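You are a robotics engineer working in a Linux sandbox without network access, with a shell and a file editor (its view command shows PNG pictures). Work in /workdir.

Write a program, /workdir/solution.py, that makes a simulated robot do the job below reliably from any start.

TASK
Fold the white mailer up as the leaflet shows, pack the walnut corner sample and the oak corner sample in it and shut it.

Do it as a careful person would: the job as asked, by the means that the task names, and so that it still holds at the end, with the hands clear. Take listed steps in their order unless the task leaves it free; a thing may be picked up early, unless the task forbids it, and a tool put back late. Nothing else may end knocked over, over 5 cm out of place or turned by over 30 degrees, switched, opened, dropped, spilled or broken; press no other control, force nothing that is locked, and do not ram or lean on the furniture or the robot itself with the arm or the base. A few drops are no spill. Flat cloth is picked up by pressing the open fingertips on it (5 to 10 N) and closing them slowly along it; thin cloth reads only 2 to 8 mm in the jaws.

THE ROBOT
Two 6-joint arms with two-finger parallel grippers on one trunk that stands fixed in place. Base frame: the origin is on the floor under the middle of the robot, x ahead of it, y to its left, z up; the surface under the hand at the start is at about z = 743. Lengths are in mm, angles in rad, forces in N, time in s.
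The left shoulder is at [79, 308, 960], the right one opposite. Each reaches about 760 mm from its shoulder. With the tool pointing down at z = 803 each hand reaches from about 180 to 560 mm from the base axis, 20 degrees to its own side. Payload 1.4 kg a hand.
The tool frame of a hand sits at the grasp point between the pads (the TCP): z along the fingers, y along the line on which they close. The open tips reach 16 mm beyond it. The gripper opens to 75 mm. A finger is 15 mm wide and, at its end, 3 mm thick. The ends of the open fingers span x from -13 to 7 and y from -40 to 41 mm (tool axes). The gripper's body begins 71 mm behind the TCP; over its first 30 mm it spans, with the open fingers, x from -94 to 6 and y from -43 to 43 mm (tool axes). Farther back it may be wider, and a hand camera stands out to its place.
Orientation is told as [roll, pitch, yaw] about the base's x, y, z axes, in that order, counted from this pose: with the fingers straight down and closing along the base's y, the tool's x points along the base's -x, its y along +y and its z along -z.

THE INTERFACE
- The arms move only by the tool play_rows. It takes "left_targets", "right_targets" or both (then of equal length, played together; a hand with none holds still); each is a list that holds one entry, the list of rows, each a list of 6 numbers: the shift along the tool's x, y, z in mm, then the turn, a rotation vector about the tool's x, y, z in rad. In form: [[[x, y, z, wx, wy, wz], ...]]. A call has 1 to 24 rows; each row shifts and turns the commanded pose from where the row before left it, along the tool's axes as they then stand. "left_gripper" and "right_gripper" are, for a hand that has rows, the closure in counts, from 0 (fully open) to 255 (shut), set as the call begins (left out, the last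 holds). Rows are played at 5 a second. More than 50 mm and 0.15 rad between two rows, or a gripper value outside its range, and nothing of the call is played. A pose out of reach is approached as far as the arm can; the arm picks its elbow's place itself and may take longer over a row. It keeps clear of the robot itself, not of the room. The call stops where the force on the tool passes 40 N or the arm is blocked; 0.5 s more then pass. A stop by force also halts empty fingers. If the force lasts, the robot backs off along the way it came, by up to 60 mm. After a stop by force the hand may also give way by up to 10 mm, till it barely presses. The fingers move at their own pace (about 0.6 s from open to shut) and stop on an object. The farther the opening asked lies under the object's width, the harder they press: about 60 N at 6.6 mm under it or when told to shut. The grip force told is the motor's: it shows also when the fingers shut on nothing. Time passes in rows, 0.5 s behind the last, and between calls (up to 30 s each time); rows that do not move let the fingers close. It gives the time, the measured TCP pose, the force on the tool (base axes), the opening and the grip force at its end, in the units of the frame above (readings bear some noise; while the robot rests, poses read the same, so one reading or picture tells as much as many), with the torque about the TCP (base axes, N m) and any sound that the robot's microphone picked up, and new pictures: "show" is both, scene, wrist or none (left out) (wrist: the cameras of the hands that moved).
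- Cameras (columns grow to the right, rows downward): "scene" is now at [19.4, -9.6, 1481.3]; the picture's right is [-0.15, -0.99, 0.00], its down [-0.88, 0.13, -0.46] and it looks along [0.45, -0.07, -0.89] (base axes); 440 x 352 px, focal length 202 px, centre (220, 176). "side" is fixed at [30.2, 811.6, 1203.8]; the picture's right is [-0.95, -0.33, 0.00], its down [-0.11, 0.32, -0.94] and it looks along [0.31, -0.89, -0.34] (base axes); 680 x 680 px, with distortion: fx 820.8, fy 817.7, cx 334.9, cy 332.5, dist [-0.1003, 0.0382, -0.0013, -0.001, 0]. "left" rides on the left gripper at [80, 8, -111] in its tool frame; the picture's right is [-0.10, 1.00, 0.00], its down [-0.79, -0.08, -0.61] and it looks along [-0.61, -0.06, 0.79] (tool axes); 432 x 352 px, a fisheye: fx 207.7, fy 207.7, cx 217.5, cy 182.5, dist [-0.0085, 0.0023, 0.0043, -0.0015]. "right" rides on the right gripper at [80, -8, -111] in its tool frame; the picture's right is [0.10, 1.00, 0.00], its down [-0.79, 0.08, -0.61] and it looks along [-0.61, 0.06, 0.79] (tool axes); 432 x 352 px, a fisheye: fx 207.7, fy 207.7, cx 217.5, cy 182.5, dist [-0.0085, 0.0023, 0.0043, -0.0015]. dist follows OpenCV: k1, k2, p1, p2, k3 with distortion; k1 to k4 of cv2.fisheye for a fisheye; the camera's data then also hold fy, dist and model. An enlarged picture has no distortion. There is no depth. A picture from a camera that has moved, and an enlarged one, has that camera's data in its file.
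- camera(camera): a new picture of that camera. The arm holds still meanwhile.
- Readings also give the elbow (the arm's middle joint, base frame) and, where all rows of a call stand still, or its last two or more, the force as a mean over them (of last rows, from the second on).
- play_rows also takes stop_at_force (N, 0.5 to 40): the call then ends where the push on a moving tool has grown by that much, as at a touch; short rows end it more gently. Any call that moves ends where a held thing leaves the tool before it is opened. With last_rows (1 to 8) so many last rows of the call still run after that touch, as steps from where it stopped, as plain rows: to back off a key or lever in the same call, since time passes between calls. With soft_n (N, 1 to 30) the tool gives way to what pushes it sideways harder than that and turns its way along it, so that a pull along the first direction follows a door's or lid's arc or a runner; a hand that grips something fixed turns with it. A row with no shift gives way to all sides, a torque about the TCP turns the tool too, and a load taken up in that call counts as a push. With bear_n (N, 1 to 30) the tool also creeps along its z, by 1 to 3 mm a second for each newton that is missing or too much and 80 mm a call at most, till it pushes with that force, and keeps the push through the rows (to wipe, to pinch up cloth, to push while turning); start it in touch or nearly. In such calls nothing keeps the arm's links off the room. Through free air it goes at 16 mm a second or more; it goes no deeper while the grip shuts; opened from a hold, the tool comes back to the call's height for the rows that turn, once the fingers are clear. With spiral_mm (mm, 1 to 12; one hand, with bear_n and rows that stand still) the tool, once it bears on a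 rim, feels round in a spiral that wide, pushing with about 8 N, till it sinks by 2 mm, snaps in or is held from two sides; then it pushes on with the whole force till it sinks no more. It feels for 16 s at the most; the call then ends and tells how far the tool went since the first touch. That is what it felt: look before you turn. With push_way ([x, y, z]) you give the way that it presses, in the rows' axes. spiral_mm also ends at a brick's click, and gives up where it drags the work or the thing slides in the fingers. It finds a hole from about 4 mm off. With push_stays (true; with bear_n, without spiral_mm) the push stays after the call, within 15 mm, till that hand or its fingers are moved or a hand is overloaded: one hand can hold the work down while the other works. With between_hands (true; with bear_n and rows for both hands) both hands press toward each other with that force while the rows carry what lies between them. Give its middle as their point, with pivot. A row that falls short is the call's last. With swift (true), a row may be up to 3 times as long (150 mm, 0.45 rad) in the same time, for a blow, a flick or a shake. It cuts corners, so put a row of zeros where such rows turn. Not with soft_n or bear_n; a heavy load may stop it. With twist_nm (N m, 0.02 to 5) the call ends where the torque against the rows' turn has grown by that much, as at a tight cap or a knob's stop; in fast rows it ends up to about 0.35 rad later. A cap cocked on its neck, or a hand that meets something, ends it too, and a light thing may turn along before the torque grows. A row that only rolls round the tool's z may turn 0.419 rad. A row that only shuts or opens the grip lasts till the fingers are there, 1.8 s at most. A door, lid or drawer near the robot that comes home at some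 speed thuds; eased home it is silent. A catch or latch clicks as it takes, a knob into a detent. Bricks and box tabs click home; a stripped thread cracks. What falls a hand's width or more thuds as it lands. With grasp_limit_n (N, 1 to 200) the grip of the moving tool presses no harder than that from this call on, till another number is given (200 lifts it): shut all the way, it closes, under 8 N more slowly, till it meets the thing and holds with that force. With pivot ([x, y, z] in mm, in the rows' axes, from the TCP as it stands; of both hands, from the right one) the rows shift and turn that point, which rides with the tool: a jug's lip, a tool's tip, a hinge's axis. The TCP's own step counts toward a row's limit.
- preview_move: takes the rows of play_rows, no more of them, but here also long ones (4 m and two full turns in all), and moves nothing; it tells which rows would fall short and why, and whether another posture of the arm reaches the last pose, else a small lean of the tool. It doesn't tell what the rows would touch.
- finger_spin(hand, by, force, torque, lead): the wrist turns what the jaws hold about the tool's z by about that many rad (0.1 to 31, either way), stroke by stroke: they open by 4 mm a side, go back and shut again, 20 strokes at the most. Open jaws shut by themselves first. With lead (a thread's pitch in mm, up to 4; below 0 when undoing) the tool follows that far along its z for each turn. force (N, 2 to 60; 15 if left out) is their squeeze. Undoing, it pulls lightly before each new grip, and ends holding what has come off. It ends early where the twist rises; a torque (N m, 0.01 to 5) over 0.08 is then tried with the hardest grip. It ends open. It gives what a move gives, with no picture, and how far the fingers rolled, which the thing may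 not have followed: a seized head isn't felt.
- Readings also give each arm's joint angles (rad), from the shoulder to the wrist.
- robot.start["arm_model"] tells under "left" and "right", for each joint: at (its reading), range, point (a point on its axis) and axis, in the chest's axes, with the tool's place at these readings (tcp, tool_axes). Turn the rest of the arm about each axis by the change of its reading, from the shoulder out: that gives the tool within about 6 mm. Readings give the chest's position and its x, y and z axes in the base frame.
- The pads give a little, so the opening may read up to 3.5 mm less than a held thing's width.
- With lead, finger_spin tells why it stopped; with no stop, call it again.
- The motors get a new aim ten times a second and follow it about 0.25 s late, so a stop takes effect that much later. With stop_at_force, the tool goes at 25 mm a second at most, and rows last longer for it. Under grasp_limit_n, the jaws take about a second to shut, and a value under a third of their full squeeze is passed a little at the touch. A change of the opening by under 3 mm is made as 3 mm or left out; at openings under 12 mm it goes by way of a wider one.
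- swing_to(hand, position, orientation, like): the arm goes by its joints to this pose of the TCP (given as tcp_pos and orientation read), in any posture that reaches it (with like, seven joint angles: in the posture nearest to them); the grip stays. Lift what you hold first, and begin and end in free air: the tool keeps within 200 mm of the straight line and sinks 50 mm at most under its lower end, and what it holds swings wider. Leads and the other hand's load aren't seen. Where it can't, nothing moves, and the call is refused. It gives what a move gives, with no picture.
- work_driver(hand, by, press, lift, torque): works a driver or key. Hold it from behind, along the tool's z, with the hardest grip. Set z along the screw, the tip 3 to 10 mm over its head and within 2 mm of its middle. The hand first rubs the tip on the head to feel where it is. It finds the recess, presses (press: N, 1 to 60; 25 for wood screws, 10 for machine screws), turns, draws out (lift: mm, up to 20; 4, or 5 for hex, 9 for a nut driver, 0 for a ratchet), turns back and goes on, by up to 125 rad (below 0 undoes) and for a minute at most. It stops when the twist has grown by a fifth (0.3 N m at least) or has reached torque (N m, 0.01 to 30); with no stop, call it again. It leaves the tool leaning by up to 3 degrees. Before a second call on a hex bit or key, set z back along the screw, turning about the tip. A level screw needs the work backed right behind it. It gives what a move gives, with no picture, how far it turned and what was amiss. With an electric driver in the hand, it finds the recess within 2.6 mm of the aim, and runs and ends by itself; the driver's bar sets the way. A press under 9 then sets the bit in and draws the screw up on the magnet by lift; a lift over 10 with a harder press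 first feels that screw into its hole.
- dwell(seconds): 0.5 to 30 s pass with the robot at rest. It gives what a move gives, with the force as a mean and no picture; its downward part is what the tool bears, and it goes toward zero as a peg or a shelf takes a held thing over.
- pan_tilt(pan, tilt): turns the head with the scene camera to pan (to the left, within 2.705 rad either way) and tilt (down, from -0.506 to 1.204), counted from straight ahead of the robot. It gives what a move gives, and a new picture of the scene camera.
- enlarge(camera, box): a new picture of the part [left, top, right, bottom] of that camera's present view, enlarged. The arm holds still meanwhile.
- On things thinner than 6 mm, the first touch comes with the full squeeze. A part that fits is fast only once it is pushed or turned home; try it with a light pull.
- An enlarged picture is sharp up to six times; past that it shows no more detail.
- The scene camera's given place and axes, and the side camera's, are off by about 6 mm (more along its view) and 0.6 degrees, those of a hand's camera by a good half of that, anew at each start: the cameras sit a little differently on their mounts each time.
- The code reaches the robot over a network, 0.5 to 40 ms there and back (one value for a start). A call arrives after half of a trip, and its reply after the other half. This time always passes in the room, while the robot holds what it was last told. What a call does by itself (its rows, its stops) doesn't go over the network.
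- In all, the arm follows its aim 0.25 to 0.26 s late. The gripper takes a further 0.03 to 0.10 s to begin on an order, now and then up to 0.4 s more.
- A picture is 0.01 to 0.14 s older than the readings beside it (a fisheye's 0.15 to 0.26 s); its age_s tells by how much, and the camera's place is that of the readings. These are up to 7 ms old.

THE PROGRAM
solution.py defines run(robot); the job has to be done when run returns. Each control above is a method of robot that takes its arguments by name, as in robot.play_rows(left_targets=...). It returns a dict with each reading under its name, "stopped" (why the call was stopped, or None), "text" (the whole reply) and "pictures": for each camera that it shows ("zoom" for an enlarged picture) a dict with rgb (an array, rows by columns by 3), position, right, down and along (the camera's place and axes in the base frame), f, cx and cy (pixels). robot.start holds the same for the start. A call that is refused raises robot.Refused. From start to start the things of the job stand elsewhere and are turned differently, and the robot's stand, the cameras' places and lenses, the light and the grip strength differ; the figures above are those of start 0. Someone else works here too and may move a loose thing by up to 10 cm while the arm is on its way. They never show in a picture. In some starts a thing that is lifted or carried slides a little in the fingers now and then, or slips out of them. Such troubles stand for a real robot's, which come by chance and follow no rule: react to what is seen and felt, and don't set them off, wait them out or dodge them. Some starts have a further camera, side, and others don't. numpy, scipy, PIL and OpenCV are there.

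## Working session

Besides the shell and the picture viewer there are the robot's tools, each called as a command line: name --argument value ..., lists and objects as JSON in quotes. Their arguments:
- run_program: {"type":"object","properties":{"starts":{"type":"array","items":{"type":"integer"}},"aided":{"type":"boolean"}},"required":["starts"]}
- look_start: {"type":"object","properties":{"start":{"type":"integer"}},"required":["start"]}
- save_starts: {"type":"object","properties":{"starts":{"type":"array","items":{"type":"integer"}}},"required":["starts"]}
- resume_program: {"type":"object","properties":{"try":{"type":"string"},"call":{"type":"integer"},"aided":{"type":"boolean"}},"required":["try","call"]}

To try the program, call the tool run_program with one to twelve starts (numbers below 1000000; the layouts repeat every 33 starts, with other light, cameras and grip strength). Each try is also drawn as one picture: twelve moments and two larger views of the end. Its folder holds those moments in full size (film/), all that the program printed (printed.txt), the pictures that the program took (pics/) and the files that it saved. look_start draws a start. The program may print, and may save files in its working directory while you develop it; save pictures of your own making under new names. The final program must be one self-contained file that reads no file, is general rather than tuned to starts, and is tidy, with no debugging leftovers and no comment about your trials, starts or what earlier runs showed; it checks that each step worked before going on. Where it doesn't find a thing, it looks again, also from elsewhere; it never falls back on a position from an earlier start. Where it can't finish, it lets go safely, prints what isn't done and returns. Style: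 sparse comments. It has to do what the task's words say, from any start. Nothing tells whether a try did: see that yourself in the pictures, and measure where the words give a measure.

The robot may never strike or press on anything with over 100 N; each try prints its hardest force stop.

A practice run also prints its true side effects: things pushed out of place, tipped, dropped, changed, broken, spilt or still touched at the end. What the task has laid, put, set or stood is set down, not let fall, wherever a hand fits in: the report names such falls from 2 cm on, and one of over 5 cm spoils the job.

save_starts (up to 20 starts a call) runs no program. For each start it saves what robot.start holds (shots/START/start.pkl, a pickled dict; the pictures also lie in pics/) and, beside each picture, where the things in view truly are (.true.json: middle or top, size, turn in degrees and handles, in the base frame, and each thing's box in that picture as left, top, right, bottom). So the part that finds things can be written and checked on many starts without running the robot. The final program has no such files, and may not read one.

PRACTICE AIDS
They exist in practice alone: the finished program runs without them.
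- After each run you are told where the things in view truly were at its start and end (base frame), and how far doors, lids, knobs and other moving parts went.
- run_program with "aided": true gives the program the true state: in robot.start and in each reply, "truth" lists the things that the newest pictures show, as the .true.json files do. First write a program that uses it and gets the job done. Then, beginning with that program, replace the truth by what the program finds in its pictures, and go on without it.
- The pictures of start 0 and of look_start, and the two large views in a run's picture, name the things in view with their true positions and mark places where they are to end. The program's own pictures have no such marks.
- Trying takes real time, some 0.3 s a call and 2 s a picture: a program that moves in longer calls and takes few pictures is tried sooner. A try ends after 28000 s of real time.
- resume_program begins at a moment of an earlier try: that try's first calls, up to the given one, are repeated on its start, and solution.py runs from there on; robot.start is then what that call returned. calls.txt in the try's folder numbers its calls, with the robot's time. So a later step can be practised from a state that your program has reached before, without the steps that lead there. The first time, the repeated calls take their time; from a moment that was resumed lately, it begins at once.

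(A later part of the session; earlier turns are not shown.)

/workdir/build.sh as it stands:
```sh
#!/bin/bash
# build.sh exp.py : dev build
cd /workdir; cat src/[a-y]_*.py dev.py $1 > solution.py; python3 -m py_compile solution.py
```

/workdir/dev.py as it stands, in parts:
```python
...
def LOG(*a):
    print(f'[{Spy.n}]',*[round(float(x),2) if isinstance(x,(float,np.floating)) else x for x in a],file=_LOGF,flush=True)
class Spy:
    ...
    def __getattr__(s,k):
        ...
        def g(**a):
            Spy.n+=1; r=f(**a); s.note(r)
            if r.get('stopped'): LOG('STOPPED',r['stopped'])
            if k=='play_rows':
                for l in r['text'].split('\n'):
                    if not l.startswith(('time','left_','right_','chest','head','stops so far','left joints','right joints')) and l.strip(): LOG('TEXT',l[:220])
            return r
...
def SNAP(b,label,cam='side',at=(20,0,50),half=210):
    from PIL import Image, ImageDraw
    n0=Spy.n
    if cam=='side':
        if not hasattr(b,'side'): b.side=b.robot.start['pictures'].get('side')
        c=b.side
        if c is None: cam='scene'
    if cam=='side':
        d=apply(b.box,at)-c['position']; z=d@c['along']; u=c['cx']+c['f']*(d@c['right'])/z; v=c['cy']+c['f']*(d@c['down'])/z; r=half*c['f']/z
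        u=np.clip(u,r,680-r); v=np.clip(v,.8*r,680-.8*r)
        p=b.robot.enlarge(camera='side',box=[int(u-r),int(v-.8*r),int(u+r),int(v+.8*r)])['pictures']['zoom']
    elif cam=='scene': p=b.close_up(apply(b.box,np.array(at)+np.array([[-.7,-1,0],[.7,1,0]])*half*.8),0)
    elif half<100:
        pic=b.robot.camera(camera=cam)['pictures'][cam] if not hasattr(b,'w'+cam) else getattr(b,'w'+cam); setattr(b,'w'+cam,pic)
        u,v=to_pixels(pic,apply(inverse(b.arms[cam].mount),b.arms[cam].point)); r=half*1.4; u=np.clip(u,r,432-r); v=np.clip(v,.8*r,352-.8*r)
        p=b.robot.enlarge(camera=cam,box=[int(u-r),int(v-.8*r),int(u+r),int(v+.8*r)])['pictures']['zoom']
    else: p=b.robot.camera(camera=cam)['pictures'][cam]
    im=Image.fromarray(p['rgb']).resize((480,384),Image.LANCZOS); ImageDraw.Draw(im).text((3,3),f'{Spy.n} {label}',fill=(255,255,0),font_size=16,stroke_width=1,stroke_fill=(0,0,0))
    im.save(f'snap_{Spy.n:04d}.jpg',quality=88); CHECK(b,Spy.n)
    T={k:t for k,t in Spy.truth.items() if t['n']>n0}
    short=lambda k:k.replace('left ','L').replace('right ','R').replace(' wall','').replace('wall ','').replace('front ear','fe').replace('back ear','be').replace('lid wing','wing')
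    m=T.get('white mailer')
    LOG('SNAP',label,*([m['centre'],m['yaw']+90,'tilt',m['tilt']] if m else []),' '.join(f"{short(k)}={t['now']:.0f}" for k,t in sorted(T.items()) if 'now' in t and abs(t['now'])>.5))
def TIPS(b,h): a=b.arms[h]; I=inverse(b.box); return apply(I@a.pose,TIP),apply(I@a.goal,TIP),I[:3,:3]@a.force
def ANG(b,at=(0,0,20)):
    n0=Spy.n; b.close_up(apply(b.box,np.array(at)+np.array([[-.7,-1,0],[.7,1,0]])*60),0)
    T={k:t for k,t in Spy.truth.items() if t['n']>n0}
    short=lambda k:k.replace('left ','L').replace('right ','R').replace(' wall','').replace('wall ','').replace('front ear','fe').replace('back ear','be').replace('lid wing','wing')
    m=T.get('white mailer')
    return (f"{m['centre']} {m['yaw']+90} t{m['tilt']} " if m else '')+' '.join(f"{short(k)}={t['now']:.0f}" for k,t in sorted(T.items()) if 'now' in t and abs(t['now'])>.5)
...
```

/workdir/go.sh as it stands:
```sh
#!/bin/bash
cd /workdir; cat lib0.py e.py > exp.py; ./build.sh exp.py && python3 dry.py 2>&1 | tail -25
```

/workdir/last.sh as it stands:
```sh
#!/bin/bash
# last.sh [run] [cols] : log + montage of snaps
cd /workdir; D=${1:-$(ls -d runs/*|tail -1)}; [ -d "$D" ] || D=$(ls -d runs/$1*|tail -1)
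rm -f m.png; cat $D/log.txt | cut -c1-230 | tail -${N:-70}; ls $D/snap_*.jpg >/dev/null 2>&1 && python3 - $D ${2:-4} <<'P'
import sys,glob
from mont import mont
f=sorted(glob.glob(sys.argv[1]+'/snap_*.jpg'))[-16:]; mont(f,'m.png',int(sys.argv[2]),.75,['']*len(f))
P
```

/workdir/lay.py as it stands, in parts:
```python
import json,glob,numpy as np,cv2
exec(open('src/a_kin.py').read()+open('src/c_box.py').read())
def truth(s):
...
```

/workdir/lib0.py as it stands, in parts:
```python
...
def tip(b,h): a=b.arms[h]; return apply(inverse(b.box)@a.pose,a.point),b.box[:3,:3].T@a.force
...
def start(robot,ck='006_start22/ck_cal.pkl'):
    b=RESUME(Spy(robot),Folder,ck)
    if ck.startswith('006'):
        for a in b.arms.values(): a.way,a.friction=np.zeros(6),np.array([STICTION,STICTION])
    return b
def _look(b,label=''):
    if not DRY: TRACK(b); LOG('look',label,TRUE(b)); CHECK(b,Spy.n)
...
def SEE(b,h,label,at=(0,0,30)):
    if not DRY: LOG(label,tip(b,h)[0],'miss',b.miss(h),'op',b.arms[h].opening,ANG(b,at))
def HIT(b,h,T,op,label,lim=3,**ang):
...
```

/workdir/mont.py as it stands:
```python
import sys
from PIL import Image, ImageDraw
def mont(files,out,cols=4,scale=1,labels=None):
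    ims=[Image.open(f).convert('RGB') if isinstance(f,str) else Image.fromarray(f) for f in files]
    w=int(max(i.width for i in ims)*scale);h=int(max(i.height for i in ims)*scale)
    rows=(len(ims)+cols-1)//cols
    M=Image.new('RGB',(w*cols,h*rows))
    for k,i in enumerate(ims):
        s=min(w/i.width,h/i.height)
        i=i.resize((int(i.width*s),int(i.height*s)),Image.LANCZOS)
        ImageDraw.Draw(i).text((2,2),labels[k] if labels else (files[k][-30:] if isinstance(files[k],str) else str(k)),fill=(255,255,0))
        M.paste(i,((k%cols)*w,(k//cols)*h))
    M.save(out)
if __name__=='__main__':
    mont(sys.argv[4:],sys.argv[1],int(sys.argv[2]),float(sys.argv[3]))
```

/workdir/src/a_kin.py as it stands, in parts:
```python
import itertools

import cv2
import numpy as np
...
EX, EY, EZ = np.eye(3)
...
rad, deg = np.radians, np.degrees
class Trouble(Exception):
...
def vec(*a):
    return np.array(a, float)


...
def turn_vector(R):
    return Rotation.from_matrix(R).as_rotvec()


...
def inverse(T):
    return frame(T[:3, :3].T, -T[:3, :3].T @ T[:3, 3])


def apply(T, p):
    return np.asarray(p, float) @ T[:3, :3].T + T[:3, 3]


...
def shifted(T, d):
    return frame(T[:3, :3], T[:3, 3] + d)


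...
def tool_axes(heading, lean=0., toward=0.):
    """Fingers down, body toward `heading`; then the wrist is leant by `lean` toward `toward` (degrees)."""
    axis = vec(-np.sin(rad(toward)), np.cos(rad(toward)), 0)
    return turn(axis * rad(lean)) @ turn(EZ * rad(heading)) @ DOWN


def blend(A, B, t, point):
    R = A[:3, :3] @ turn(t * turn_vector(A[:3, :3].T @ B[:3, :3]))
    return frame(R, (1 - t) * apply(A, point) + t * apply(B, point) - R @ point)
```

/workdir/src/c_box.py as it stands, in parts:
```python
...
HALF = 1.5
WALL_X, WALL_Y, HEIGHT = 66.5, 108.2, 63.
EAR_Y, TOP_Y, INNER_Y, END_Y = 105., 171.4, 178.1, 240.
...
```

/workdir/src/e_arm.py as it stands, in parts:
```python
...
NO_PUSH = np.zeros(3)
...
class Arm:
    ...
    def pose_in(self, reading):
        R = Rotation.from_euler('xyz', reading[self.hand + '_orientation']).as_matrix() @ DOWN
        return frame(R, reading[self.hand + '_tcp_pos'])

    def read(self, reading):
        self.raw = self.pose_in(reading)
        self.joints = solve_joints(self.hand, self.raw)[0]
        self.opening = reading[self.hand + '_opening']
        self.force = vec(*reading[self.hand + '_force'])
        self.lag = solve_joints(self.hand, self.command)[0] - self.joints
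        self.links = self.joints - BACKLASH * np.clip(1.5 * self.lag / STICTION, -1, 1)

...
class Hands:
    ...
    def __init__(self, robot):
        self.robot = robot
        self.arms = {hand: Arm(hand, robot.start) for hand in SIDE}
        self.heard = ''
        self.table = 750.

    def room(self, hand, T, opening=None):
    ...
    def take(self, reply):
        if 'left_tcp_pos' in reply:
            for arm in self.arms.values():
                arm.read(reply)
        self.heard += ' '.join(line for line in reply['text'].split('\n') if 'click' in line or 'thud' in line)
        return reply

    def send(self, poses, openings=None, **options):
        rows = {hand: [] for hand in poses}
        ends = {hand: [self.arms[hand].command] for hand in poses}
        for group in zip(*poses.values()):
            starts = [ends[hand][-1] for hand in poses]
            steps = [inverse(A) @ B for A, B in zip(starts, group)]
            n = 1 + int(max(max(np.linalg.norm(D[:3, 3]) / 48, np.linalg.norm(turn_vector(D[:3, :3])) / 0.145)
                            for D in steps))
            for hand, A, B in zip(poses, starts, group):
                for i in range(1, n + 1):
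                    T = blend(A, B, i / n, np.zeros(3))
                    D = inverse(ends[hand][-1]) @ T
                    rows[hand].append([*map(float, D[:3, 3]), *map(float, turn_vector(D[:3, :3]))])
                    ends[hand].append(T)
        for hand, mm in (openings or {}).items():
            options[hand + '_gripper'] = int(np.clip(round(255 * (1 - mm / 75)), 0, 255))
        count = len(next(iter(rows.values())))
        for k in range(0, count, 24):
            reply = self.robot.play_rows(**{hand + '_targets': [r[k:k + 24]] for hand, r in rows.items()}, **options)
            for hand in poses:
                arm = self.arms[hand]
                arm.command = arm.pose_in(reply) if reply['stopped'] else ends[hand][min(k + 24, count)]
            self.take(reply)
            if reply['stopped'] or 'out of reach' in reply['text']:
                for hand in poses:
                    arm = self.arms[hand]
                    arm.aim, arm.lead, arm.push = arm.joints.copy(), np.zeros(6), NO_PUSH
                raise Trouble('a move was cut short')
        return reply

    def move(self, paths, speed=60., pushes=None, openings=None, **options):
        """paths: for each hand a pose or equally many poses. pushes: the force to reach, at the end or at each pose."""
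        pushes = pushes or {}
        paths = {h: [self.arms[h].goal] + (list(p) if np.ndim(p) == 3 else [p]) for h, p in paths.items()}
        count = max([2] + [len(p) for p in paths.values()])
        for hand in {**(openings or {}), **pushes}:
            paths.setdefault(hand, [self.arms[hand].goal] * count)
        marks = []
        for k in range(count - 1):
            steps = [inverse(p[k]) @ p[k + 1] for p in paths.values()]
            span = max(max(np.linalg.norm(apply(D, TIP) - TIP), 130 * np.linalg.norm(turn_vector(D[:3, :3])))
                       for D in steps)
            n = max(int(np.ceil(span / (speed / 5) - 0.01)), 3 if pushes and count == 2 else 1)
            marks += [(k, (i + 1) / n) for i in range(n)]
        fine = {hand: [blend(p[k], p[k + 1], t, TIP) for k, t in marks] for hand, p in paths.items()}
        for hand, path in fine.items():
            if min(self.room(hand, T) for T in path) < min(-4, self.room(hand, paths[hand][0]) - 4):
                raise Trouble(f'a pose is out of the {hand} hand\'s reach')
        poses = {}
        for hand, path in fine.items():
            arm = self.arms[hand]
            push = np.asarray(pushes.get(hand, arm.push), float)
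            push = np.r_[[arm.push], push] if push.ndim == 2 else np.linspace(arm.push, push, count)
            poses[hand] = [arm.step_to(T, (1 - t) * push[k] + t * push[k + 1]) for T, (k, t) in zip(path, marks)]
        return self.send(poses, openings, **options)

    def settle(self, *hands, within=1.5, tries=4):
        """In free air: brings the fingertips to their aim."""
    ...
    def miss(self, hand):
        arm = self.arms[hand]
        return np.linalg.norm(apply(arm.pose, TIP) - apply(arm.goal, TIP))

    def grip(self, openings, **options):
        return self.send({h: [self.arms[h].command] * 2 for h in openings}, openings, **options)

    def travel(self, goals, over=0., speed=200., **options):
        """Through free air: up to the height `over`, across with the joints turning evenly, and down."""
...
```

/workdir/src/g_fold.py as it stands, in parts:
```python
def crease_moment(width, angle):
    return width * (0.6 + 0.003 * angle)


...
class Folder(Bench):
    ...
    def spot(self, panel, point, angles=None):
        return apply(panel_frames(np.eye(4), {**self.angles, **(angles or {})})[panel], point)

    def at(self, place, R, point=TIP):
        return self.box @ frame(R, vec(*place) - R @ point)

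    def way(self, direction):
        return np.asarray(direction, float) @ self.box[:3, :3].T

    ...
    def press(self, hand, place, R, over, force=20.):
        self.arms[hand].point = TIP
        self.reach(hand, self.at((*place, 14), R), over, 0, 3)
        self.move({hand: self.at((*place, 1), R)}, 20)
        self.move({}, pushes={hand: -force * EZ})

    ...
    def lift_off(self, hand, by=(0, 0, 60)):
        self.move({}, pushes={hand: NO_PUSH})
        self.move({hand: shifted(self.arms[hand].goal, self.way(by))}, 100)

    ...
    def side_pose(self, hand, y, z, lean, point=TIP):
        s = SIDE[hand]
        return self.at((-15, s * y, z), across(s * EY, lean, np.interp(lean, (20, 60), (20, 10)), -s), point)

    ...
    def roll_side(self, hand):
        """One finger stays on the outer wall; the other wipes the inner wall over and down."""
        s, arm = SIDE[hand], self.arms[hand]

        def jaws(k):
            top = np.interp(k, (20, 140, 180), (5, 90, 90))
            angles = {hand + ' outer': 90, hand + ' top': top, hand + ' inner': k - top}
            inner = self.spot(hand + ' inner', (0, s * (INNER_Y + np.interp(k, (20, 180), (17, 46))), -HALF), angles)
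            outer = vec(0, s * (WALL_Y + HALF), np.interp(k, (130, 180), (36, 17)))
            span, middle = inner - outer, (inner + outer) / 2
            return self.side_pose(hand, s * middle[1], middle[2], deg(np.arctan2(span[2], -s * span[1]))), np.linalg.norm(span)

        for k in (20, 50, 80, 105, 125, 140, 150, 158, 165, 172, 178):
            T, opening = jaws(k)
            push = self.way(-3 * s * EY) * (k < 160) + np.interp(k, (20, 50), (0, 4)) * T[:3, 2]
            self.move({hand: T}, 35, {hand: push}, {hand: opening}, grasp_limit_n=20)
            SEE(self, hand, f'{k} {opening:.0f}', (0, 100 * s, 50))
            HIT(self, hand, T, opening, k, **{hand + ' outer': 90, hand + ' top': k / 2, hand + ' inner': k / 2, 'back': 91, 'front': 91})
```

```bash
cd /workdir && ./last.sh "" 3
```

```text
[244] on [  -4.6 -116.1   66.8] miss 6.71 op 74.5 [393.0, 25.0, 758.0] 8.0 t0 front=73 Lbe=70 Lfe=73 Linner=18 Louter=42 Ltop=1 Rbe=72 Rfe=74 Rinner=15 Rtop=1
[246] 62 [  -4.6 -116.1   63.8] miss 6.13 op 61.9 [393.0, 25.0, 758.0] 8.0 t0 front=73 Lbe=70 Lfe=73 Linner=18 Louter=42 Ltop=1 Rbe=73 Rfe=76 Rinner=15 Rtop=1
[248] 50 [  -5.1 -109.6   61.1] miss 7.02 op 49.4 [393.0, 25.0, 758.0] 8.0 t0 back=75 front=78 Lbe=70 Lfe=73 Linner=18 Louter=39 Ltop=1 Rbe=80 Rfe=84 Rtop=1
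[250] 40 [  -4.9 -100.8   58.7] miss 6.55 op 39.5 [393.0, 25.0, 758.0] 8.0 t0 back=78 front=81 Lbe=70 Lfe=73 Linner=18 Louter=35 Ltop=1 Rbe=90 Rfe=95 Rtop=1
[252] 32 [ -4.9 -92.2  55.2] miss 5.64 op 31.2 [393.0, 25.0, 758.0] 8.0 t0 back=81 front=85 Lbe=73 Lfe=79 Linner=18 Louter=34 Ltop=1 Rbe=98 Rfe=106 Rtop=1
[254] 30 [ -5.4 -85.9  53.9] miss 5.85 op 31.2 [393.0, 25.0, 758.0] 8.0 t0 back=83 front=87 Lbe=75 Lfe=81 Linner=18 Louter=34 Ltop=1 lid=-1 Rbe=105 Rfe=114
[257] look  [393.0, 25.0, 758.0] 8.0 t0 back=86 front=92 Lbe=79 Lfe=88 Linner=18 Louter=34 Ltop=1 lid=-1 Rbe=113 Rfe=124
[258] SNAP clamp [393.0, 25.0, 758.0] 8.0 tilt 0 back=86 front=92 Lbe=79 Lfe=88 Linner=18 Louter=34 Ltop=1 lid=-1 Rbe=113 Rfe=124
[260] raised [-21.2 110.9  61. ] miss 6.91 op 0.0 [393.0, 25.0, 758.0] 8.0 t0 back=86 front=92 Lbe=90 Lfe=90 Linner=18 Lwing=11 Louter=90 Ltop=1 Rbe=114 Rfe=126
[261] SNAP raised [393.0, 25.0, 758.0] 8.0 tilt 0 back=86 front=92 Lbe=90 Lfe=90 Linner=18 Lwing=11 Louter=90 Ltop=1 Rbe=114 Rfe=126
```

View /workdir/m.png

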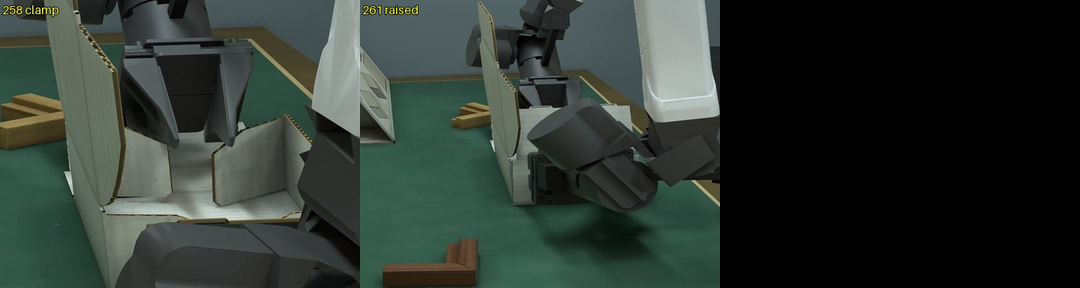

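```bash
cd /workdir && python3 - <<'P'
s=open('src/g_fold.py').read()
a=s.index("        for k in (20, 50, 80, 105")
s=s[:a]+'''        self.move({hand: shifted(jaws(20)[0], self.way(12 * s * EY))}, 40, {hand: NO_PUSH})
        self.grip({hand: jaws(20)[1]})
        for k in (20, 45, 70, 95, 115, 130, 142, 150, 158, 165, 172, 178):
            T, opening = jaws(k)
            inward, down = np.interp(k, (20, 45, 95, 160), (3, 5.5, 3.5, 0)), np.interp(k, (20, 95), (2, 6))
            r = self.move({hand: T}, 35, {hand: self.way((0, -s * inward, -down))}, {hand: opening}, grasp_limit_n=20)
            SEE(self, hand, f'{k} {opening:.0f} {r[hand+"_grasp_force"]}', (0, 100 * s, 50))
            if k in (20, 70, 115, 150): SNAP(self, str(k), hand)


'''
open('src/g_fold.py','w').write(s)
s=open('lib0.py').read()
s=s.replace("LOG(label,tip(b,h)[0],'miss',b.miss(h),'op',b.arms[h].opening,ANG(b,at))","LOG(label,tip(b,h)[0],'to',apply(inverse(b.box)@b.arms[h].goal,b.arms[h].point),'op',b.arms[h].opening,' '.join(x for x in ANG(b,at).split() if '=' not in x or not ONLY or x.split('=')[0] in ONLY))")+"ONLY=[]\n"
open('lib0.py','w').write(s)
s=open('dev.py').read()
s=s.replace("""f"{m['centre']} {m['yaw']+90} t{m['tilt']} \"""","""f"({m['centre'][0]:.0f},{m['centre'][1]:.0f},{m['yaw']+90:.0f}) t{m['tilt']} \"""")
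s=s.replace("    LOG('SNAP',label,*(","    LOG('SNAP',label) if label[0].isdigit() else LOG('SNAP',label,*(")
open('dev.py','w').write(s)
P
cat > e.py <<'E'
def run(robot):
    b=start(robot,'058_start22/ck_261.pkl'); ONLY.extend('front back Louter Ltop Linner'.split())
    b.roll_side(L)
    r=b.grip({L:0},grasp_limit_n=10); SEE(b,L,'squeeze',(0,100,50)); SNAP(b,'1sq',L)
    for op in (14,20,30): b.grip({L:op}); SEE(b,L,'open',(0,100,50))
    SNAP(b,'1open',L)
E
./go.sh
```

```text
dry ok
```

resume_program --try "058_start22" --call 261 --aided true

```text
start 22: the program crashed; ended at 431 s after 13 calls; force stops 0; side effects: sample mailer left side is still touched; sample mailer left inner is still touched; sample mailer right front ear is still touched; sample mailer right back ear is still touched; picture: runs/059_start22/film.png
truly, at the start (base frame, mm): white mailer middle [394.0, 32.0, 758.0], turned -81.0 degrees; walnut corner sample middle [514.0, 326.0, 766.0], turned -88.0 degrees; white mailer inside top [398.0, 32.0, 759.0], turned -81.0 degrees; oak corner sample middle [520.0, -260.0, 766.0], turned -50.0 degrees; white mailer left front ear middle [277.0, 150.0, 758.0], turned to -0.0 degrees (shut 90.0, open 0.0); white mailer left outer wall middle [372.0, 170.0, 758.0], turned to 0.0 degrees (shut 90.0, open 0.0); white mailer left wall top middle [366.0, 204.0, 758.0], turned to -0.0 degrees (shut 90.0, open 0.0); white mailer left inner wall middle [361.0, 238.0, 758.0], turned to -0.0 degrees (shut 90.0, open 0.0); white mailer front wall middle [297.0, 16.0, 758.0], turned to 0.0 degrees (shut 90.0, open 0.0); white mailer left back ear middle [468.0, 180.0, 758.0], turned to 0.0 degrees (shut 90.0, open 0.0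); white mailer back wall middle [491.0, 47.0, 758.0], turned to 0.0 degrees (shut 90.0, open 0.0); white mailer right front ear middle [320.0, -117.0, 758.0], turned to -0.0 degrees (shut 90.0, open 0.0); white mailer left lid wing middle [568.0, 182.0, 758.0], turned to 0.0 degrees (shut 90.0, open 0.0); white mailer right outer wall middle [416.0, -106.0, 758.0], turned to 0.0 degrees (shut 90.0, open 0.0); white mailer lid middle [586.0, 63.0, 758.0], turned to -0.0 degrees (shut 90.0, open 0.0); packing work board middle [523.0, -49.0, 752.0], turned -81.0 degrees
truly, at the end (base frame, mm): white mailer middle [393.0, 25.0, 758.0], turned -82.0 degrees; walnut corner sample middle [514.0, 326.0, 766.0], turned -88.0 degrees; white mailer inside top [397.0, 25.0, 759.0], turned -82.0 degrees; oak corner sample middle [520.0, -260.0, 766.0], turned -50.0 degrees; white mailer left wall top middle [379.0, 128.0, 823.0], turned to 57.8 degrees (shut 90.0, open 0.0); white mailer left inner wall middle [383.0, 96.0, 816.0], turned to 47.0 degrees (shut 90.0, open 0.0); white mailer left outer wall middle [379.0, 132.0, 790.0], turned to 90.4 degrees (shut 90.0, open 0.0); white mailer right front ear middle [363.0, -67.0, 788.0], turned to 126.7 degrees (shut 90.0, open 0.0); white mailer left back ear middle [417.0, 134.0, 790.0], turned to 90.0 degrees (shut 90.0, open 0.0); white mailer right back ear middle [446.0, -62.0, 790.0], turned to 114.8 degrees (shut 90.0, open 0.0); white mailer front wall middle [328.0, 16.0, 789.0], turned to 91.4 degrees (shut 90.0, open 0.0); white mailer back wall middle [461.0, 34.0, 790.0], turned to 86.3 degrees (shut 90.0, open 0.0); white mailer right outer wall middle [411.0, -114.0, 758.0], turned to 0.1 degrees (shut 90.0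, open 0.0); white mailer left lid wing middle [448.0, 153.0, 887.0], turned to 11.1 degrees (shut 90.0, open 0.0); white mailer lid middle [468.0, 35.0, 885.0], turned to -1.5 degrees (shut 90.0, open 0.0); white mailer right lid wing middle [484.0, -85.0, 887.0], turned to 0.0 degrees (shut 90.0, open 0.0)
truly, parts that move: white mailer left front ear turns from 90 (shut) to 0 (open) degrees: -0 at the start, -0 to 90 on the way, 90 at the end; white mailer left outer wall turns from 90 (shut) to 0 (open) degrees: 0 at the start, 0 to 90.4 on the way, 90.4 at the end; white mailer left wall top turns from 90 (shut) to 0 (open) degrees: -0 at the start, -0 to 57.8 on the way, 57.8 at the end; white mailer left inner wall turns from 90 (shut) to 0 (open) degrees: -0 at the start, -0 to 47 on the way, 47 at the end; white mailer front wall turns from 90 (shut) to 0 (open) degrees: 0 at the start, 0 to 92 on the way, 91.4 at the end; white mailer left back ear turns from 90 (shut) to 0 (open) degrees: 0 at the start, 0 to 90 on the way, 90 at the end; white mailer back wall turns from 90 (shut) to 0 (open) degrees: 0 at the start, 0 to 86.5 on the way, 86.3 at the end; white mailer right front ear turns from 90 (shut) to 0 (open) degrees: -0 at the start, -0 to 126.7 on the way, 126.7 at the end
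Traceback (most recent call last):
  File "solution.py", line 1064, in run
    b.roll_side(L)
    ~~~~~~~~~~~^^^
  File "solution.py", line 924, in roll_side
    r = self.move({hand: T}, 35, {hand: self.way((0, -s * inward, -down))}, {hand: opening}, grasp_limit_n=20)
  File "solution.py", line 568, in move
    return self.send(poses, openings, **options)
           ~~~~~~~~~^^^^^^^^^^^^^^^^^^^^^^^^^^^^
  File "solution.py", line 541, in send
    raise Trouble('a move was cut short')
<run_path>.Trouble: a move was cut short
```

```bash
cd /workdir && ./last.sh "" 3
```

```text
[265] 20 51 0.1 [-16.9 107.   59.9] to [-15.  106.5  61.2] op 50.2 (393,25,8) t0 back=86 front=92 Linner=19 Louter=90 Ltop=3
[266] SNAP 20
[268] 45 53 0.3 [-14.3 100.6  61.6] to [-15.  100.6  60.8] op 53.6 (393,25,8) t0 back=86 front=92 Linner=33 Louter=90 Ltop=12
[270] 70 52 0.9 [-14.   94.7  58.2] to [-15.   94.8  57.3] op 53.6 (393,25,8) t0 back=86 front=92 Linner=40 Louter=90 Ltop=28
[271] SNAP 70
[273] 95 48 0.0 [-14.7  91.3  51.4] to [-15.   90.8  50.8] op 47.5 (393,25,8) t0 back=86 front=92 Linner=44 Louter=90 Ltop=51
[274] STOPPED stopped in row 4 (left hand): the held thing left the tool; the commanded pose is now the measured one
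[274] TEXT stopped in row 4 (left hand): the held thing left the tool; the commanded pose is now the measured one
```

View /workdir/m.png

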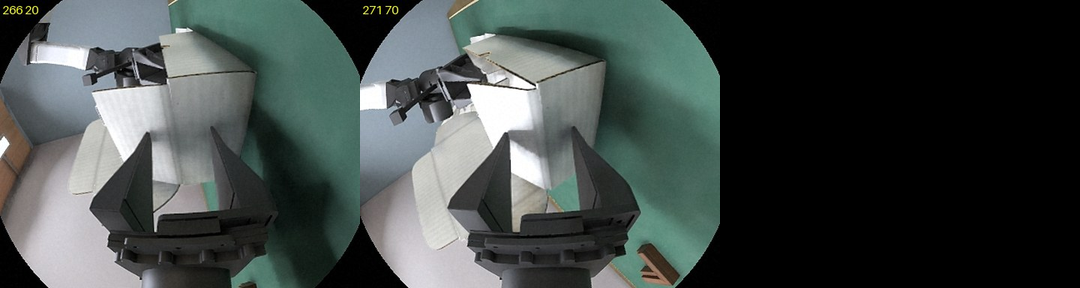

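```bash
cd /workdir && python3 - <<'P'
s=open('src/e_arm.py').read()
a=s.index("    def send("); b=s.index("    def move(")
s=s[:a]+'''    def within_row_limits(self, poses):
        fine = {hand: [self.arms[hand].command] for hand in poses}
        for group in zip(*poses.values()):
            starts = [fine[hand][-1] for hand in poses]
            steps = [inverse(A) @ B for A, B in zip(starts, group)]
            n = 1 + int(max(max(np.linalg.norm(D[:3, 3]) / 48, np.linalg.norm(turn_vector(D[:3, :3])) / 0.145)
                            for D in steps))
            for hand, A, B in zip(poses, starts, group):
                fine[hand] += [blend(A, B, (i + 1) / n, np.zeros(3)) for i in range(n)]
        return fine

    def send(self, poses, openings=None, **options):
        for hand, mm in (openings or {}).items():
            options[hand + '_gripper'] = int(np.clip(round(255 * (1 - mm / 75)), 0, 255))
        while True:
            fine = self.within_row_limits(poses)
            for hand, path in fine.items():
                steps = [inverse(A) @ B for A, B in zip(path, path[1:25])]
                options[hand + '_targets'] = [[np.r_[D[:3, 3], turn_vector(D[:3, :3])].tolist() for D in steps]]
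            reply = self.robot.play_rows(**options)
            stop, done = reply['stopped'] or '', len(steps)
            for hand, path in fine.items():
                self.arms[hand].command = self.arms[hand].pose_in(reply) if stop else path[done]
            self.take(reply)
            # Card that only brushes both fingers counts as held, and its leaving ends the call.
            if 'left the tool' in stop and not self.carrying:
                done = max(1, int(re.search(r'row (\\d+)', stop + ' row 1').group(1)) - 1)
            elif stop or 'out of reach' in reply['text']:
                for hand in poses:
                    arm = self.arms[hand]
                    arm.aim, arm.lead, arm.push = arm.joints.copy(), np.zeros(6), NO_PUSH
                raise Trouble('a move was cut short')
            poses = {hand: path[done + 1:] or path[-1:] * bool(stop) for hand, path in fine.items()}
            if not any(poses.values()):
                return reply

'''+s[b:]
s=s.replace("        self.heard = ''\n","        self.heard = ''\n        self.carrying = False\n")
open('src/e_arm.py','w').write(s)
s=open('src/a_kin.py').read().replace("import itertools\n","import itertools\nimport re\n"); open('src/a_kin.py','w').write(s)
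s=open('lib0.py').read().replace("    return b\ndef _look","    b.__dict__.setdefault('carrying',False)\n    return b\ndef _look"); open('lib0.py','w').write(s)
s=open('dev.py').read().replace("LOG('STOPPED',r['stopped'])","LOG('STOPPED',r['stopped'][:70],r['left_force'],r['right_force'])").replace("'stops so far',","'stops so far','stopped in',"); open('dev.py','w').write(s)
P
./go.sh
```

```text
dry ok
```

resume_program --try "058_start22" --call 261 --aided true

```text
start 22: the program ran to its end; ended at 445 s after 40 calls; force stops 0; side effects: sample mailer left inner is still touched; sample mailer right front ear is still touched; sample mailer right back ear is still touched; picture: runs/060_start22/film.png
truly, at the start (base frame, mm): white mailer middle [394.0, 32.0, 758.0], turned -81.0 degrees; walnut corner sample middle [514.0, 326.0, 766.0], turned -88.0 degrees; white mailer inside top [398.0, 32.0, 759.0], turned -81.0 degrees; oak corner sample middle [520.0, -260.0, 766.0], turned -50.0 degrees; white mailer left front ear middle [277.0, 150.0, 758.0], turned to -0.0 degrees (shut 90.0, open 0.0); white mailer left outer wall middle [372.0, 170.0, 758.0], turned to 0.0 degrees (shut 90.0, open 0.0); white mailer left wall top middle [366.0, 204.0, 758.0], turned to -0.0 degrees (shut 90.0, open 0.0); white mailer left inner wall middle [361.0, 238.0, 758.0], turned to -0.0 degrees (shut 90.0, open 0.0); white mailer front wall middle [297.0, 16.0, 758.0], turned to 0.0 degrees (shut 90.0, open 0.0); white mailer left back ear middle [468.0, 180.0, 758.0], turned to 0.0 degrees (shut 90.0, open 0.0); white mailer back wall middle [491.0, 47.0, 758.0], turned to 0.0 degrees (shut 90.0, open 0.0); white mailer right front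 ear middle [320.0, -117.0, 758.0], turned to -0.0 degrees (shut 90.0, open 0.0); white mailer left lid wing middle [568.0, 182.0, 758.0], turned to 0.0 degrees (shut 90.0, open 0.0); white mailer right outer wall middle [416.0, -106.0, 758.0], turned to 0.0 degrees (shut 90.0, open 0.0); white mailer lid middle [586.0, 63.0, 758.0], turned to -0.0 degrees (shut 90.0, open 0.0); packing work board middle [523.0, -49.0, 752.0], turned -81.0 degrees
truly, at the end (base frame, mm): white mailer middle [393.0, 24.0, 758.0], turned -82.0 degrees; walnut corner sample middle [514.0, 326.0, 766.0], turned -88.0 degrees; white mailer inside top [397.0, 25.0, 759.0], turned -82.0 degrees; oak corner sample middle [520.0, -260.0, 766.0], turned -50.0 degrees; white mailer left front ear middle [343.0, 124.0, 787.0], turned to 89.6 degrees (shut 90.0, open 0.0); white mailer left outer wall middle [378.0, 132.0, 790.0], turned to 89.7 degrees (shut 90.0, open 0.0); white mailer left inner wall middle [380.0, 120.0, 794.0], turned to 106.5 degrees (shut 90.0, open 0.0); white mailer left wall top middle [379.0, 129.0, 823.0], turned to 62.5 degrees (shut 90.0, open 0.0); white mailer right front ear middle [363.0, -67.0, 788.0], turned to 126.7 degrees (shut 90.0, open 0.0); white mailer left back ear middle [417.0, 134.0, 790.0], turned to 89.6 degrees (shut 90.0, open 0.0); white mailer right back ear middle [446.0, -62.0, 790.0], turned to 114.5 degrees (shut 90.0, open 0.0); white mailer front wall middle [328.0, 16.0, 789.0], turned to 91.4 degrees (shut 90.0, open 0.0); white mailer back wall middle [460.0, 33.0, 790.0], turned to 86.8 degrees (shut 90.0, open 0.0); white mailer right outer wall middle [411.0, -114.0, 758.0], turned to 0.1 degrees (shut 90.0, open 0.0); white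 mailer lid middle [467.0, 34.0, 886.0], turned to -1.4 degrees (shut 90.0, open 0.0); white mailer right lid wing middle [483.0, -85.0, 887.0], turned to 0.0 degrees (shut 90.0, open 0.0)
truly, parts that move: white mailer left front ear turns from 90 (shut) to 0 (open) degrees: -0 at the start, -0 to 90 on the way, 89.6 at the end; white mailer left outer wall turns from 90 (shut) to 0 (open) degrees: 0 at the start, 0 to 90.4 on the way, 89.7 at the end; white mailer left wall top turns from 90 (shut) to 0 (open) degrees: -0 at the start, -0 to 66.5 on the way, 62.5 at the end; white mailer left inner wall turns from 90 (shut) to 0 (open) degrees: -0 at the start, -0 to 113.5 on the way, 106.5 at the end; white mailer front wall turns from 90 (shut) to 0 (open) degrees: 0 at the start, 0 to 92 on the way, 91.4 at the end; white mailer left back ear turns from 90 (shut) to 0 (open) degrees: 0 at the start, 0 to 90 on the way, 89.6 at the end; white mailer back wall turns from 90 (shut) to 0 (open) degrees: 0 at the start, 0 to 86.8 on the way, 86.8 at the end; white mailer right front ear turns from 90 (shut) to 0 (open) degrees: -0 at the start, -0 to 126.7 on the way, 126.7 at the end
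```

```bash
cd /workdir && ./last.sh "" 3
```

```text
[265] 20 51 0.1 [-16.9 107.   59.9] to [-15.  106.5  61.2] op 50.2 (393,25,8) t0 back=86 front=92 Linner=19 Louter=90 Ltop=3
[266] SNAP 20
[268] 45 53 0.4 [-13.8 100.5  62. ] to [-15.  100.6  60.8] op 53.6 (393,25,8) t0 back=86 front=92 Linner=33 Louter=90 Ltop=12
[270] 70 52 0.7 [-13.6  94.8  58.5] to [-15.   94.8  57.3] op 53.6 (393,25,8) t0 back=86 front=92 Linner=40 Louter=90 Ltop=28
[271] SNAP 70
[273] 95 48 0.1 [-14.4  91.3  51.7] to [-15.   90.8  50.8] op 47.5 (393,25,8) t0 back=86 front=92 Linner=44 Louter=90 Ltop=50
[275] 115 43 1.4 [-14.8  90.4  45.6] to [-15.   89.9  44.1] op 41.8 (393,25,8) t0 back=86 front=92 Linner=54 Louter=90 Ltop=61
[276] SNAP 115
[278] 130 38 1.7 [-15.   90.6  36.8] to [-15.   91.   38.7] op 38.0 (393,25,8) t0 back=87 front=91 Linner=68 Louter=90 Ltop=66
[280] 142 34 1.5 [-16.1  94.1  29.2] to [-15.   93.   32.4] op 31.9 (393,25,8) t0 back=87 front=91 Linner=83 Louter=90 Ltop=66
[282] 150 30 1.0 [-17.6  95.3  23. ] to [-15.   94.8  28.6] op 28.9 (393,24,8) t0 back=87 front=91 Linner=90 Louter=90 Ltop=66
[283] SNAP 150
[285] 158 25 1.1 [-19.1  97.8  18.7] to [-15.   97.   25.1] op 25.1 (393,24,8) t0 back=87 front=91 Linner=96 Louter=90 Ltop=66
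[287] 165 21 0.9 [-21.5 100.7  14.7] to [-15.   99.3  22.2] op 21.7 (393,24,8) t0 back=87 front=91 Linner=103 Louter=90 Ltop=65
[289] 172 16 1.0 [-22.1 104.   11.8] to [-15.  101.8  19.7] op 15.2 (393,24,8) t0 back=87 front=91 Linner=110 Louter=90 Ltop=65
[291] 178 11 1.3 [-22.5 105.2  10.2] to [-15.  104.1  17.7] op 11.4 (393,24,8) t0 back=87 front=91 Linner=113 Louter=90 Ltop=65
[293] squeeze [-22.  105.8  10.1] to [-15.  104.1  17.7] op 8.7 (393,24,8) t0 back=87 front=91 Linner=114 Louter=90 Ltop=66
[294] SNAP 1sq
[296] open [-22.1 105.5   9.8] to [-15.  104.1  17.7] op 13.7 (393,24,8) t0 back=87 front=91 Linner=112 Louter=90 Ltop=66
[298] open [-22.4 105.2   9.8] to [-15.  104.1  17.7] op 19.8 (393,24,8) t0 back=87 front=91 Linner=110 Louter=90 Ltop=64
[300] open [-22.  105.4   9.8] to [-15.  104.1  17.7] op 30.0 (393,24,8) t0 back=87 front=91 Linner=106 Louter=90 Ltop=62
[301] SNAP 1open
```

```bash
cd /workdir && cat > e.py <<'E'
def run(robot):
    b=start(robot,'060_start22/ck_294.pkl'); ONLY.extend('front back Louter Ltop Linner'.split()); S=lambda h,t:SEE(b,h,t,(0,100,50))
    b.lift_off(R,(0,-30,70)); b.look()
    b.press(R,(20,85),tool_axes(-90,42,-95),110,4); b.move({R:b.at((20,97,1),tool_axes(-90,42,-95))},20,{R:b.way((0,6,-4))}); S(R,'stop')
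    b.move({},pushes={R:b.way((0,3,-12))})
    b.grip({L:24}); b.lift_off(L,(-25,0,80)); S(L,'free'); SNAP(b,'1',R)
    RR=tool_axes(90,25,90); b.grip({L:0},grasp_limit_n=200)
    b.travel({L:b.at((0,103,78),RR)},b.table+100); b.settle(L); b.move({L:b.at((0,103,66),RR)},20); SNAP(b,'2',R)
    for f in (5,10,15,20,26,32):
        b.move({},pushes={L:-f*EZ}); S(L,f)
    SNAP(b,'3',R); b.lift_off(L); S(L,'off'); b.lift_off(R,(0,-60,60)); S(R,'off'); SNAP(b,'4',R); LOG(b.heard)
E
./go.sh
```

```text
TIGHT ['run:1074', 'press:748', 'reach:739', 'travel:610'] right joint -45 slab 168 board 15 gap -51 [ 36.  50. 100.   2.  34. 131.] [20. 85. 14.]
TIGHT ['run:1074', 'press:749'] right joint -45 slab 164 board 2 gap -8 [ 36.  52. 100.  -0.  34. 131.] [20. 85.  1.]
TIGHT ['run:1074', 'press:750'] right joint -45 slab 164 board 2 gap -3 [ 36.  52. 100.  -0.  34. 131.] [20. 85.  1.]
TIGHT ['run:1074'] right joint -50 slab 162 board 2 gap -12 [ 38.  53.  98.  -0.  34. 132.] [20. 97.  1.]
TIGHT ['run:1075'] right joint -50 slab 162 board 2 gap -12 [ 38.  53.  98.  -0.  34. 132.] [20. 97.  1.]
TIGHT ['run:1076', 'lift_off:757'] left joint 185 slab 58 board 93 gap -12 [-34.  23. 122.  18.  15. -39.] [-15. 104.  18.]
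TIGHT ['run:1076', 'lift_off:758'] left joint 191 slab 45 board 141 gap -19 [-35.  15. 120.  29.  15. -41.] [-30. 104.  66.]
TIGHT ['run:1078', 'travel:610'] left joint 25 slab 157 board 116 gap 11 [ -12.   16.  126.   28.  -22. -111.] [  0. 103.  78.]
TIGHT ['run:1078'] left joint 25 slab 157 board 104 gap 26 [ -12.   18.  127.   25.  -22. -111.] [ -0. 103.  66.]
TIGHT ['run:1080'] left joint 25 slab 157 board 104 gap 26 [ -12.   18.  127.   25.  -22. -111.] [ -0. 103.  66.]
TIGHT ['run:1080'] left joint 25 slab 157 board 104 gap 26 [ -12.   18.  127.   25.  -22. -111.] [ -0. 103.  66.]
TIGHT ['run:1080'] left joint 25 slab 157 board 104 gap 26 [ -12.   18.  127.   25.  -22. -111.] [ -0. 103.  66.]
TIGHT ['run:1080'] left joint 25 slab 157 board 104 gap 26 [ -12.   18.  127.   25.  -22. -111.] [ -0. 103.  66.]
TIGHT ['run:1080'] left joint 25 slab 157 board 104 gap 26 [ -12.   18.  127.   25.  -22. -111.] [ -0. 103.  66.]
TIGHT ['run:1080'] left joint 25 slab 157 board 104 gap 26 [ -12.   18.  127.   25.  -22. -111.] [ -0. 103.  66.]
TIGHT ['run:1081', 'lift_off:757'] left joint 25 slab 157 board 104 gap 26 [ -12.   18.  127.   25.  -22. -111.] [ -0. 103.  66.]
TIGHT ['run:1081', 'lift_off:758'] left joint 25 slab 157 board 104 gap 26 [ -12.   18.  127.   25.  -22. -111.] [ -0. 103.  66.]
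TIGHT ['run:1081', 'lift_off:757'] right joint -50 slab 162 board 2 gap 57 [ 38.  53.  98.  -0.  34. 132.] [20. 97.  1.]
TIGHT ['run:1081', 'lift_off:758'] right joint -50 slab 162 board 2 gap 53 [ 38.  53.  98.  -0.  34. 132.] [20. 97.  1.]
dry ok
```

```bash
cd /workdir && sed -i 's/(20,85),tool_axes(-90,42,-95)/(-42,85),tool_axes(0,56,-90)/; s/(20,97,1),tool_axes(-90,42,-95)/(-42,97,1),tool_axes(0,56,-90)/; s/RR=tool_axes(90,25,90)/RR=tool_axes(-90,8,90)/' e.py; ./go.sh
```

```text
TIGHT ['run:1074', 'press:748', 'reach:739', 'travel:610'] right joint 145 slab 89 board 28 gap 6 [ 37.  49. 105. -12.  46.  49.] [-42.  85.  14.]
TIGHT ['run:1074', 'press:749'] right joint 145 slab 89 board 15 gap 21 [ 37.  52. 105. -14.  46.  50.] [-42.  85.   1.]
TIGHT ['run:1074', 'press:750'] right joint 145 slab 89 board 15 gap 26 [ 37.  52. 105. -14.  46.  50.] [-42.  85.   1.]
TIGHT ['run:1074'] right joint 148 slab 87 board 15 gap 17 [ 39.  52. 103. -15.  46.  51.] [-42.  97.   1.]
TIGHT ['run:1075'] right joint 148 slab 87 board 15 gap 17 [ 39.  52. 103. -15.  46.  51.] [-42.  97.   1.]
TIGHT ['run:1076', 'lift_off:757'] left joint 185 slab 58 board 93 gap 17 [-34.  23. 122.  18.  15. -39.] [-15. 104.  18.]
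TIGHT ['run:1076', 'lift_off:758'] left joint 191 slab 45 board 141 gap 17 [-35.  15. 120.  29.  15. -41.] [-30. 104.  66.]
TIGHT ['run:1078', 'travel:610'] left joint 181 slab 51 board 173 gap 28 [-37.  10. 118.  36.  16. -42.] [-40. 104.  98.]
TIGHT ['run:1078'] left joint 145 slab 174 board 159 gap 22 [-32.  25. 102.  46.  -5.  51.] [ -0. 103.  78.]
TIGHT ['run:1080'] left joint 154 slab 173 board 147 gap 22 [-32.  26. 103.  44.  -5.  51.] [ -0. 103.  66.]
TIGHT ['run:1080'] left joint 154 slab 173 board 147 gap 22 [-32.  26. 103.  44.  -5.  51.] [ -0. 103.  66.]
TIGHT ['run:1080'] left joint 154 slab 173 board 147 gap 22 [-32.  26. 103.  44.  -5.  51.] [ -0. 103.  66.]
TIGHT ['run:1080'] left joint 154 slab 173 board 147 gap 22 [-32.  26. 103.  44.  -5.  51.] [ -0. 103.  66.]
TIGHT ['run:1080'] left joint 154 slab 173 board 147 gap 22 [-32.  26. 103.  44.  -5.  51.] [ -0. 103.  66.]
TIGHT ['run:1080'] left joint 154 slab 173 board 147 gap 22 [-32.  26. 103.  44.  -5.  51.] [ -0. 103.  66.]
TIGHT ['run:1081', 'lift_off:757'] left joint 154 slab 173 board 147 gap 22 [-32.  26. 103.  44.  -5.  51.] [ -0. 103.  66.]
TIGHT ['run:1081', 'lift_off:758'] left joint 110 slab 187 board 207 gap 22 [-32.  22.  95.  56.  -5.  51.] [ -0. 103. 126.]
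dry ok
```

```bash
cd /workdir && python3 - <<'P'
s=open('src/g_fold.py').read()
a=s.index("        def jaws(k):")
s=s[:a]+'''        def jaws(top, inner, along, height):
            angles = {hand + ' outer': 90, hand + ' top': top, hand + ' inner': inner}
            tips = self.spot(hand + ' inner', (0, s * (INNER_Y + along), -HALF), angles), vec(0, s * (WALL_Y + HALF), height)
            span, middle = tips[0] - tips[1], np.mean(tips, 0)
            return self.side_pose(hand, s * middle[1], middle[2], deg(np.arctan2(span[2], -s * span[1]))), np.linalg.norm(span)

        T, opening = jaws(*ROLL[0][:4])
        self.move({hand: shifted(T, self.way(12 * s * EY))}, 40, {hand: NO_PUSH})
        self.grip({hand: opening})
        for *shape, inward, down in ROLL:
            T, opening = jaws(*shape)
            r = self.move({hand: T}, 35, {hand: self.way((0, -s * inward, -down))}, {hand: opening}, grasp_limit_n=20)
            SEE(self, hand, f'{shape} {opening:.0f} {r[hand+"_grasp_force"]}', (0, 100 * s, 50))


'''
s=s.replace("def crease_moment",'''# Rolling a side: angles of its two creases, the fingers' places on the inner and outer wall, push inward and down.
ROLL = ((3, 18, 17, 36, 3, 2), (15, 30, 17, 34, 5.5, 3), (35, 38, 17, 30, 5, 5), (60, 40, 16, 26, 4, 7),
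        (80, 35, 15, 23, 4, 11), (95, 28, 15, 22, 4, 16), (95, 40, 25, 26, 3, 6), (92, 55, 35, 24, 2, 4),
        (90, 68, 40, 22, 0, 3), (88, 80, 44, 19, 0, 3), (88, 89, 46, 17, 0, 3))


def crease_moment''')
open('src/g_fold.py','w').write(s)
P
cat > e.py <<'E'
def run(robot):
    b=start(robot,'058_start22/ck_261.pkl'); ONLY.extend('front back Louter Ltop Linner'.split())
    b.roll_side(L)
    r=b.grip({L:0},grasp_limit_n=10); SEE(b,L,'squeeze',(0,100,50)); SNAP(b,'1sq',L)
    for op in (20,30): b.grip({L:op}); SEE(b,L,'open',(0,100,50))
    SNAP(b,'1open',L)
E
./go.sh
```

```text
dry ok
```

resume_program --try "058_start22" --call 261 --aided true

```text
start 22: the program ran to its end; ended at 443 s after 34 calls; force stops 0; side effects: sample mailer left inner is still touched; sample mailer right front ear is still touched; sample mailer right back ear is still touched; picture: runs/061_start22/film.png
truly, at the start (base frame, mm): white mailer middle [394.0, 32.0, 758.0], turned -81.0 degrees; walnut corner sample middle [514.0, 326.0, 766.0], turned -88.0 degrees; white mailer inside top [398.0, 32.0, 759.0], turned -81.0 degrees; oak corner sample middle [520.0, -260.0, 766.0], turned -50.0 degrees; white mailer left front ear middle [277.0, 150.0, 758.0], turned to -0.0 degrees (shut 90.0, open 0.0); white mailer left outer wall middle [372.0, 170.0, 758.0], turned to 0.0 degrees (shut 90.0, open 0.0); white mailer left wall top middle [366.0, 204.0, 758.0], turned to -0.0 degrees (shut 90.0, open 0.0); white mailer left inner wall middle [361.0, 238.0, 758.0], turned to -0.0 degrees (shut 90.0, open 0.0); white mailer front wall middle [297.0, 16.0, 758.0], turned to 0.0 degrees (shut 90.0, open 0.0); white mailer left back ear middle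 [468.0, 180.0, 758.0], turned to 0.0 degrees (shut 90.0, open 0.0); white mailer back wall middle [491.0, 47.0, 758.0], turned to 0.0 degrees (shut 90.0, open 0.0); white mailer right front ear middle [320.0, -117.0, 758.0], turned to -0.0 degrees (shut 90.0, open 0.0); white mailer left lid wing middle [568.0, 182.0, 758.0], turned to 0.0 degrees (shut 90.0, open 0.0); white mailer right outer wall middle [416.0, -106.0, 758.0], turned to 0.0 degrees (shut 90.0, open 0.0); white mailer lid middle [586.0, 63.0, 758.0], turned to -0.0 degrees (shut 90.0, open 0.0); packing work board middle [523.0, -49.0, 752.0], turned -81.0 degrees
truly, at the end (base frame, mm): white mailer middle [392.0, 23.0, 758.0], turned -82.0 degrees; walnut corner sample middle [514.0, 326.0, 766.0], turned -88.0 degrees; white mailer inside top [396.0, 23.0, 759.0], turned -82.0 degrees; oak corner sample middle [520.0, -260.0, 766.0], turned -50.0 degrees; white mailer left front ear middle [342.0, 122.0, 788.0], turned to 89.6 degrees (shut 90.0, open 0.0); white mailer left outer wall middle [377.0, 131.0, 790.0], turned to 89.1 degrees (shut 90.0, open 0.0); white mailer left inner wall middle [379.0, 114.0, 791.0], turned to 63.4 degrees (shut 90.0, open 0.0); white mailer left wall top middle [377.0, 128.0, 820.0], turned to 97.7 degrees (shut 90.0, open 0.0); white mailer left back ear middle [416.0, 132.0, 790.0], turned to 89.5 degrees (shut 90.0, open 0.0); white mailer right front ear middle [363.0, -69.0, 788.0], turned to 125.9 degrees (shut 90.0, open 0.0); white mailer right back ear middle [446.0, -63.0, 790.0], turned to 113.4 degrees (shut 90.0, open 0.0); white mailer front wall middle [327.0, 14.0, 789.0], turned to 91.0 degrees (shut 90.0, open 0.0); white mailer back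 wall middle [460.0, 33.0, 790.0], turned to 86.5 degrees (shut 90.0, open 0.0); white mailer right outer wall middle [412.0, -116.0, 758.0], turned to 0.1 degrees (shut 90.0, open 0.0); white mailer lid middle [467.0, 34.0, 886.0], turned to -1.2 degrees (shut 90.0, open 0.0); white mailer right lid wing middle [484.0, -86.0, 887.0], turned to 0.0 degrees (shut 90.0, open 0.0)
truly, parts that move: white mailer left front ear turns from 90 (shut) to 0 (open) degrees: -0 at the start, -0 to 90 on the way, 89.6 at the end; white mailer left outer wall turns from 90 (shut) to 0 (open) degrees: 0 at the start, 0 to 90.4 on the way, 89.1 at the end; white mailer left wall top turns from 90 (shut) to 0 (open) degrees: -0 at the start, -0 to 98.1 on the way, 97.7 at the end; white mailer left inner wall turns from 90 (shut) to 0 (open) degrees: -0 at the start, -0 to 64.1 on the way, 63.4 at the end; white mailer front wall turns from 90 (shut) to 0 (open) degrees: 0 at the start, 0 to 92 on the way, 91 at the end; white mailer left back ear turns from 90 (shut) to 0 (open) degrees: 0 at the start, 0 to 90 on the way, 89.5 at the end; white mailer back wall turns from 90 (shut) to 0 (open) degrees: 0 at the start, 0 to 86.5 on the way, 86.5 at the end; white mailer right front ear turns from 90 (shut) to 0 (open) degrees: -0 at the start, -0 to 126.8 on the way, 125.9 at the end
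```

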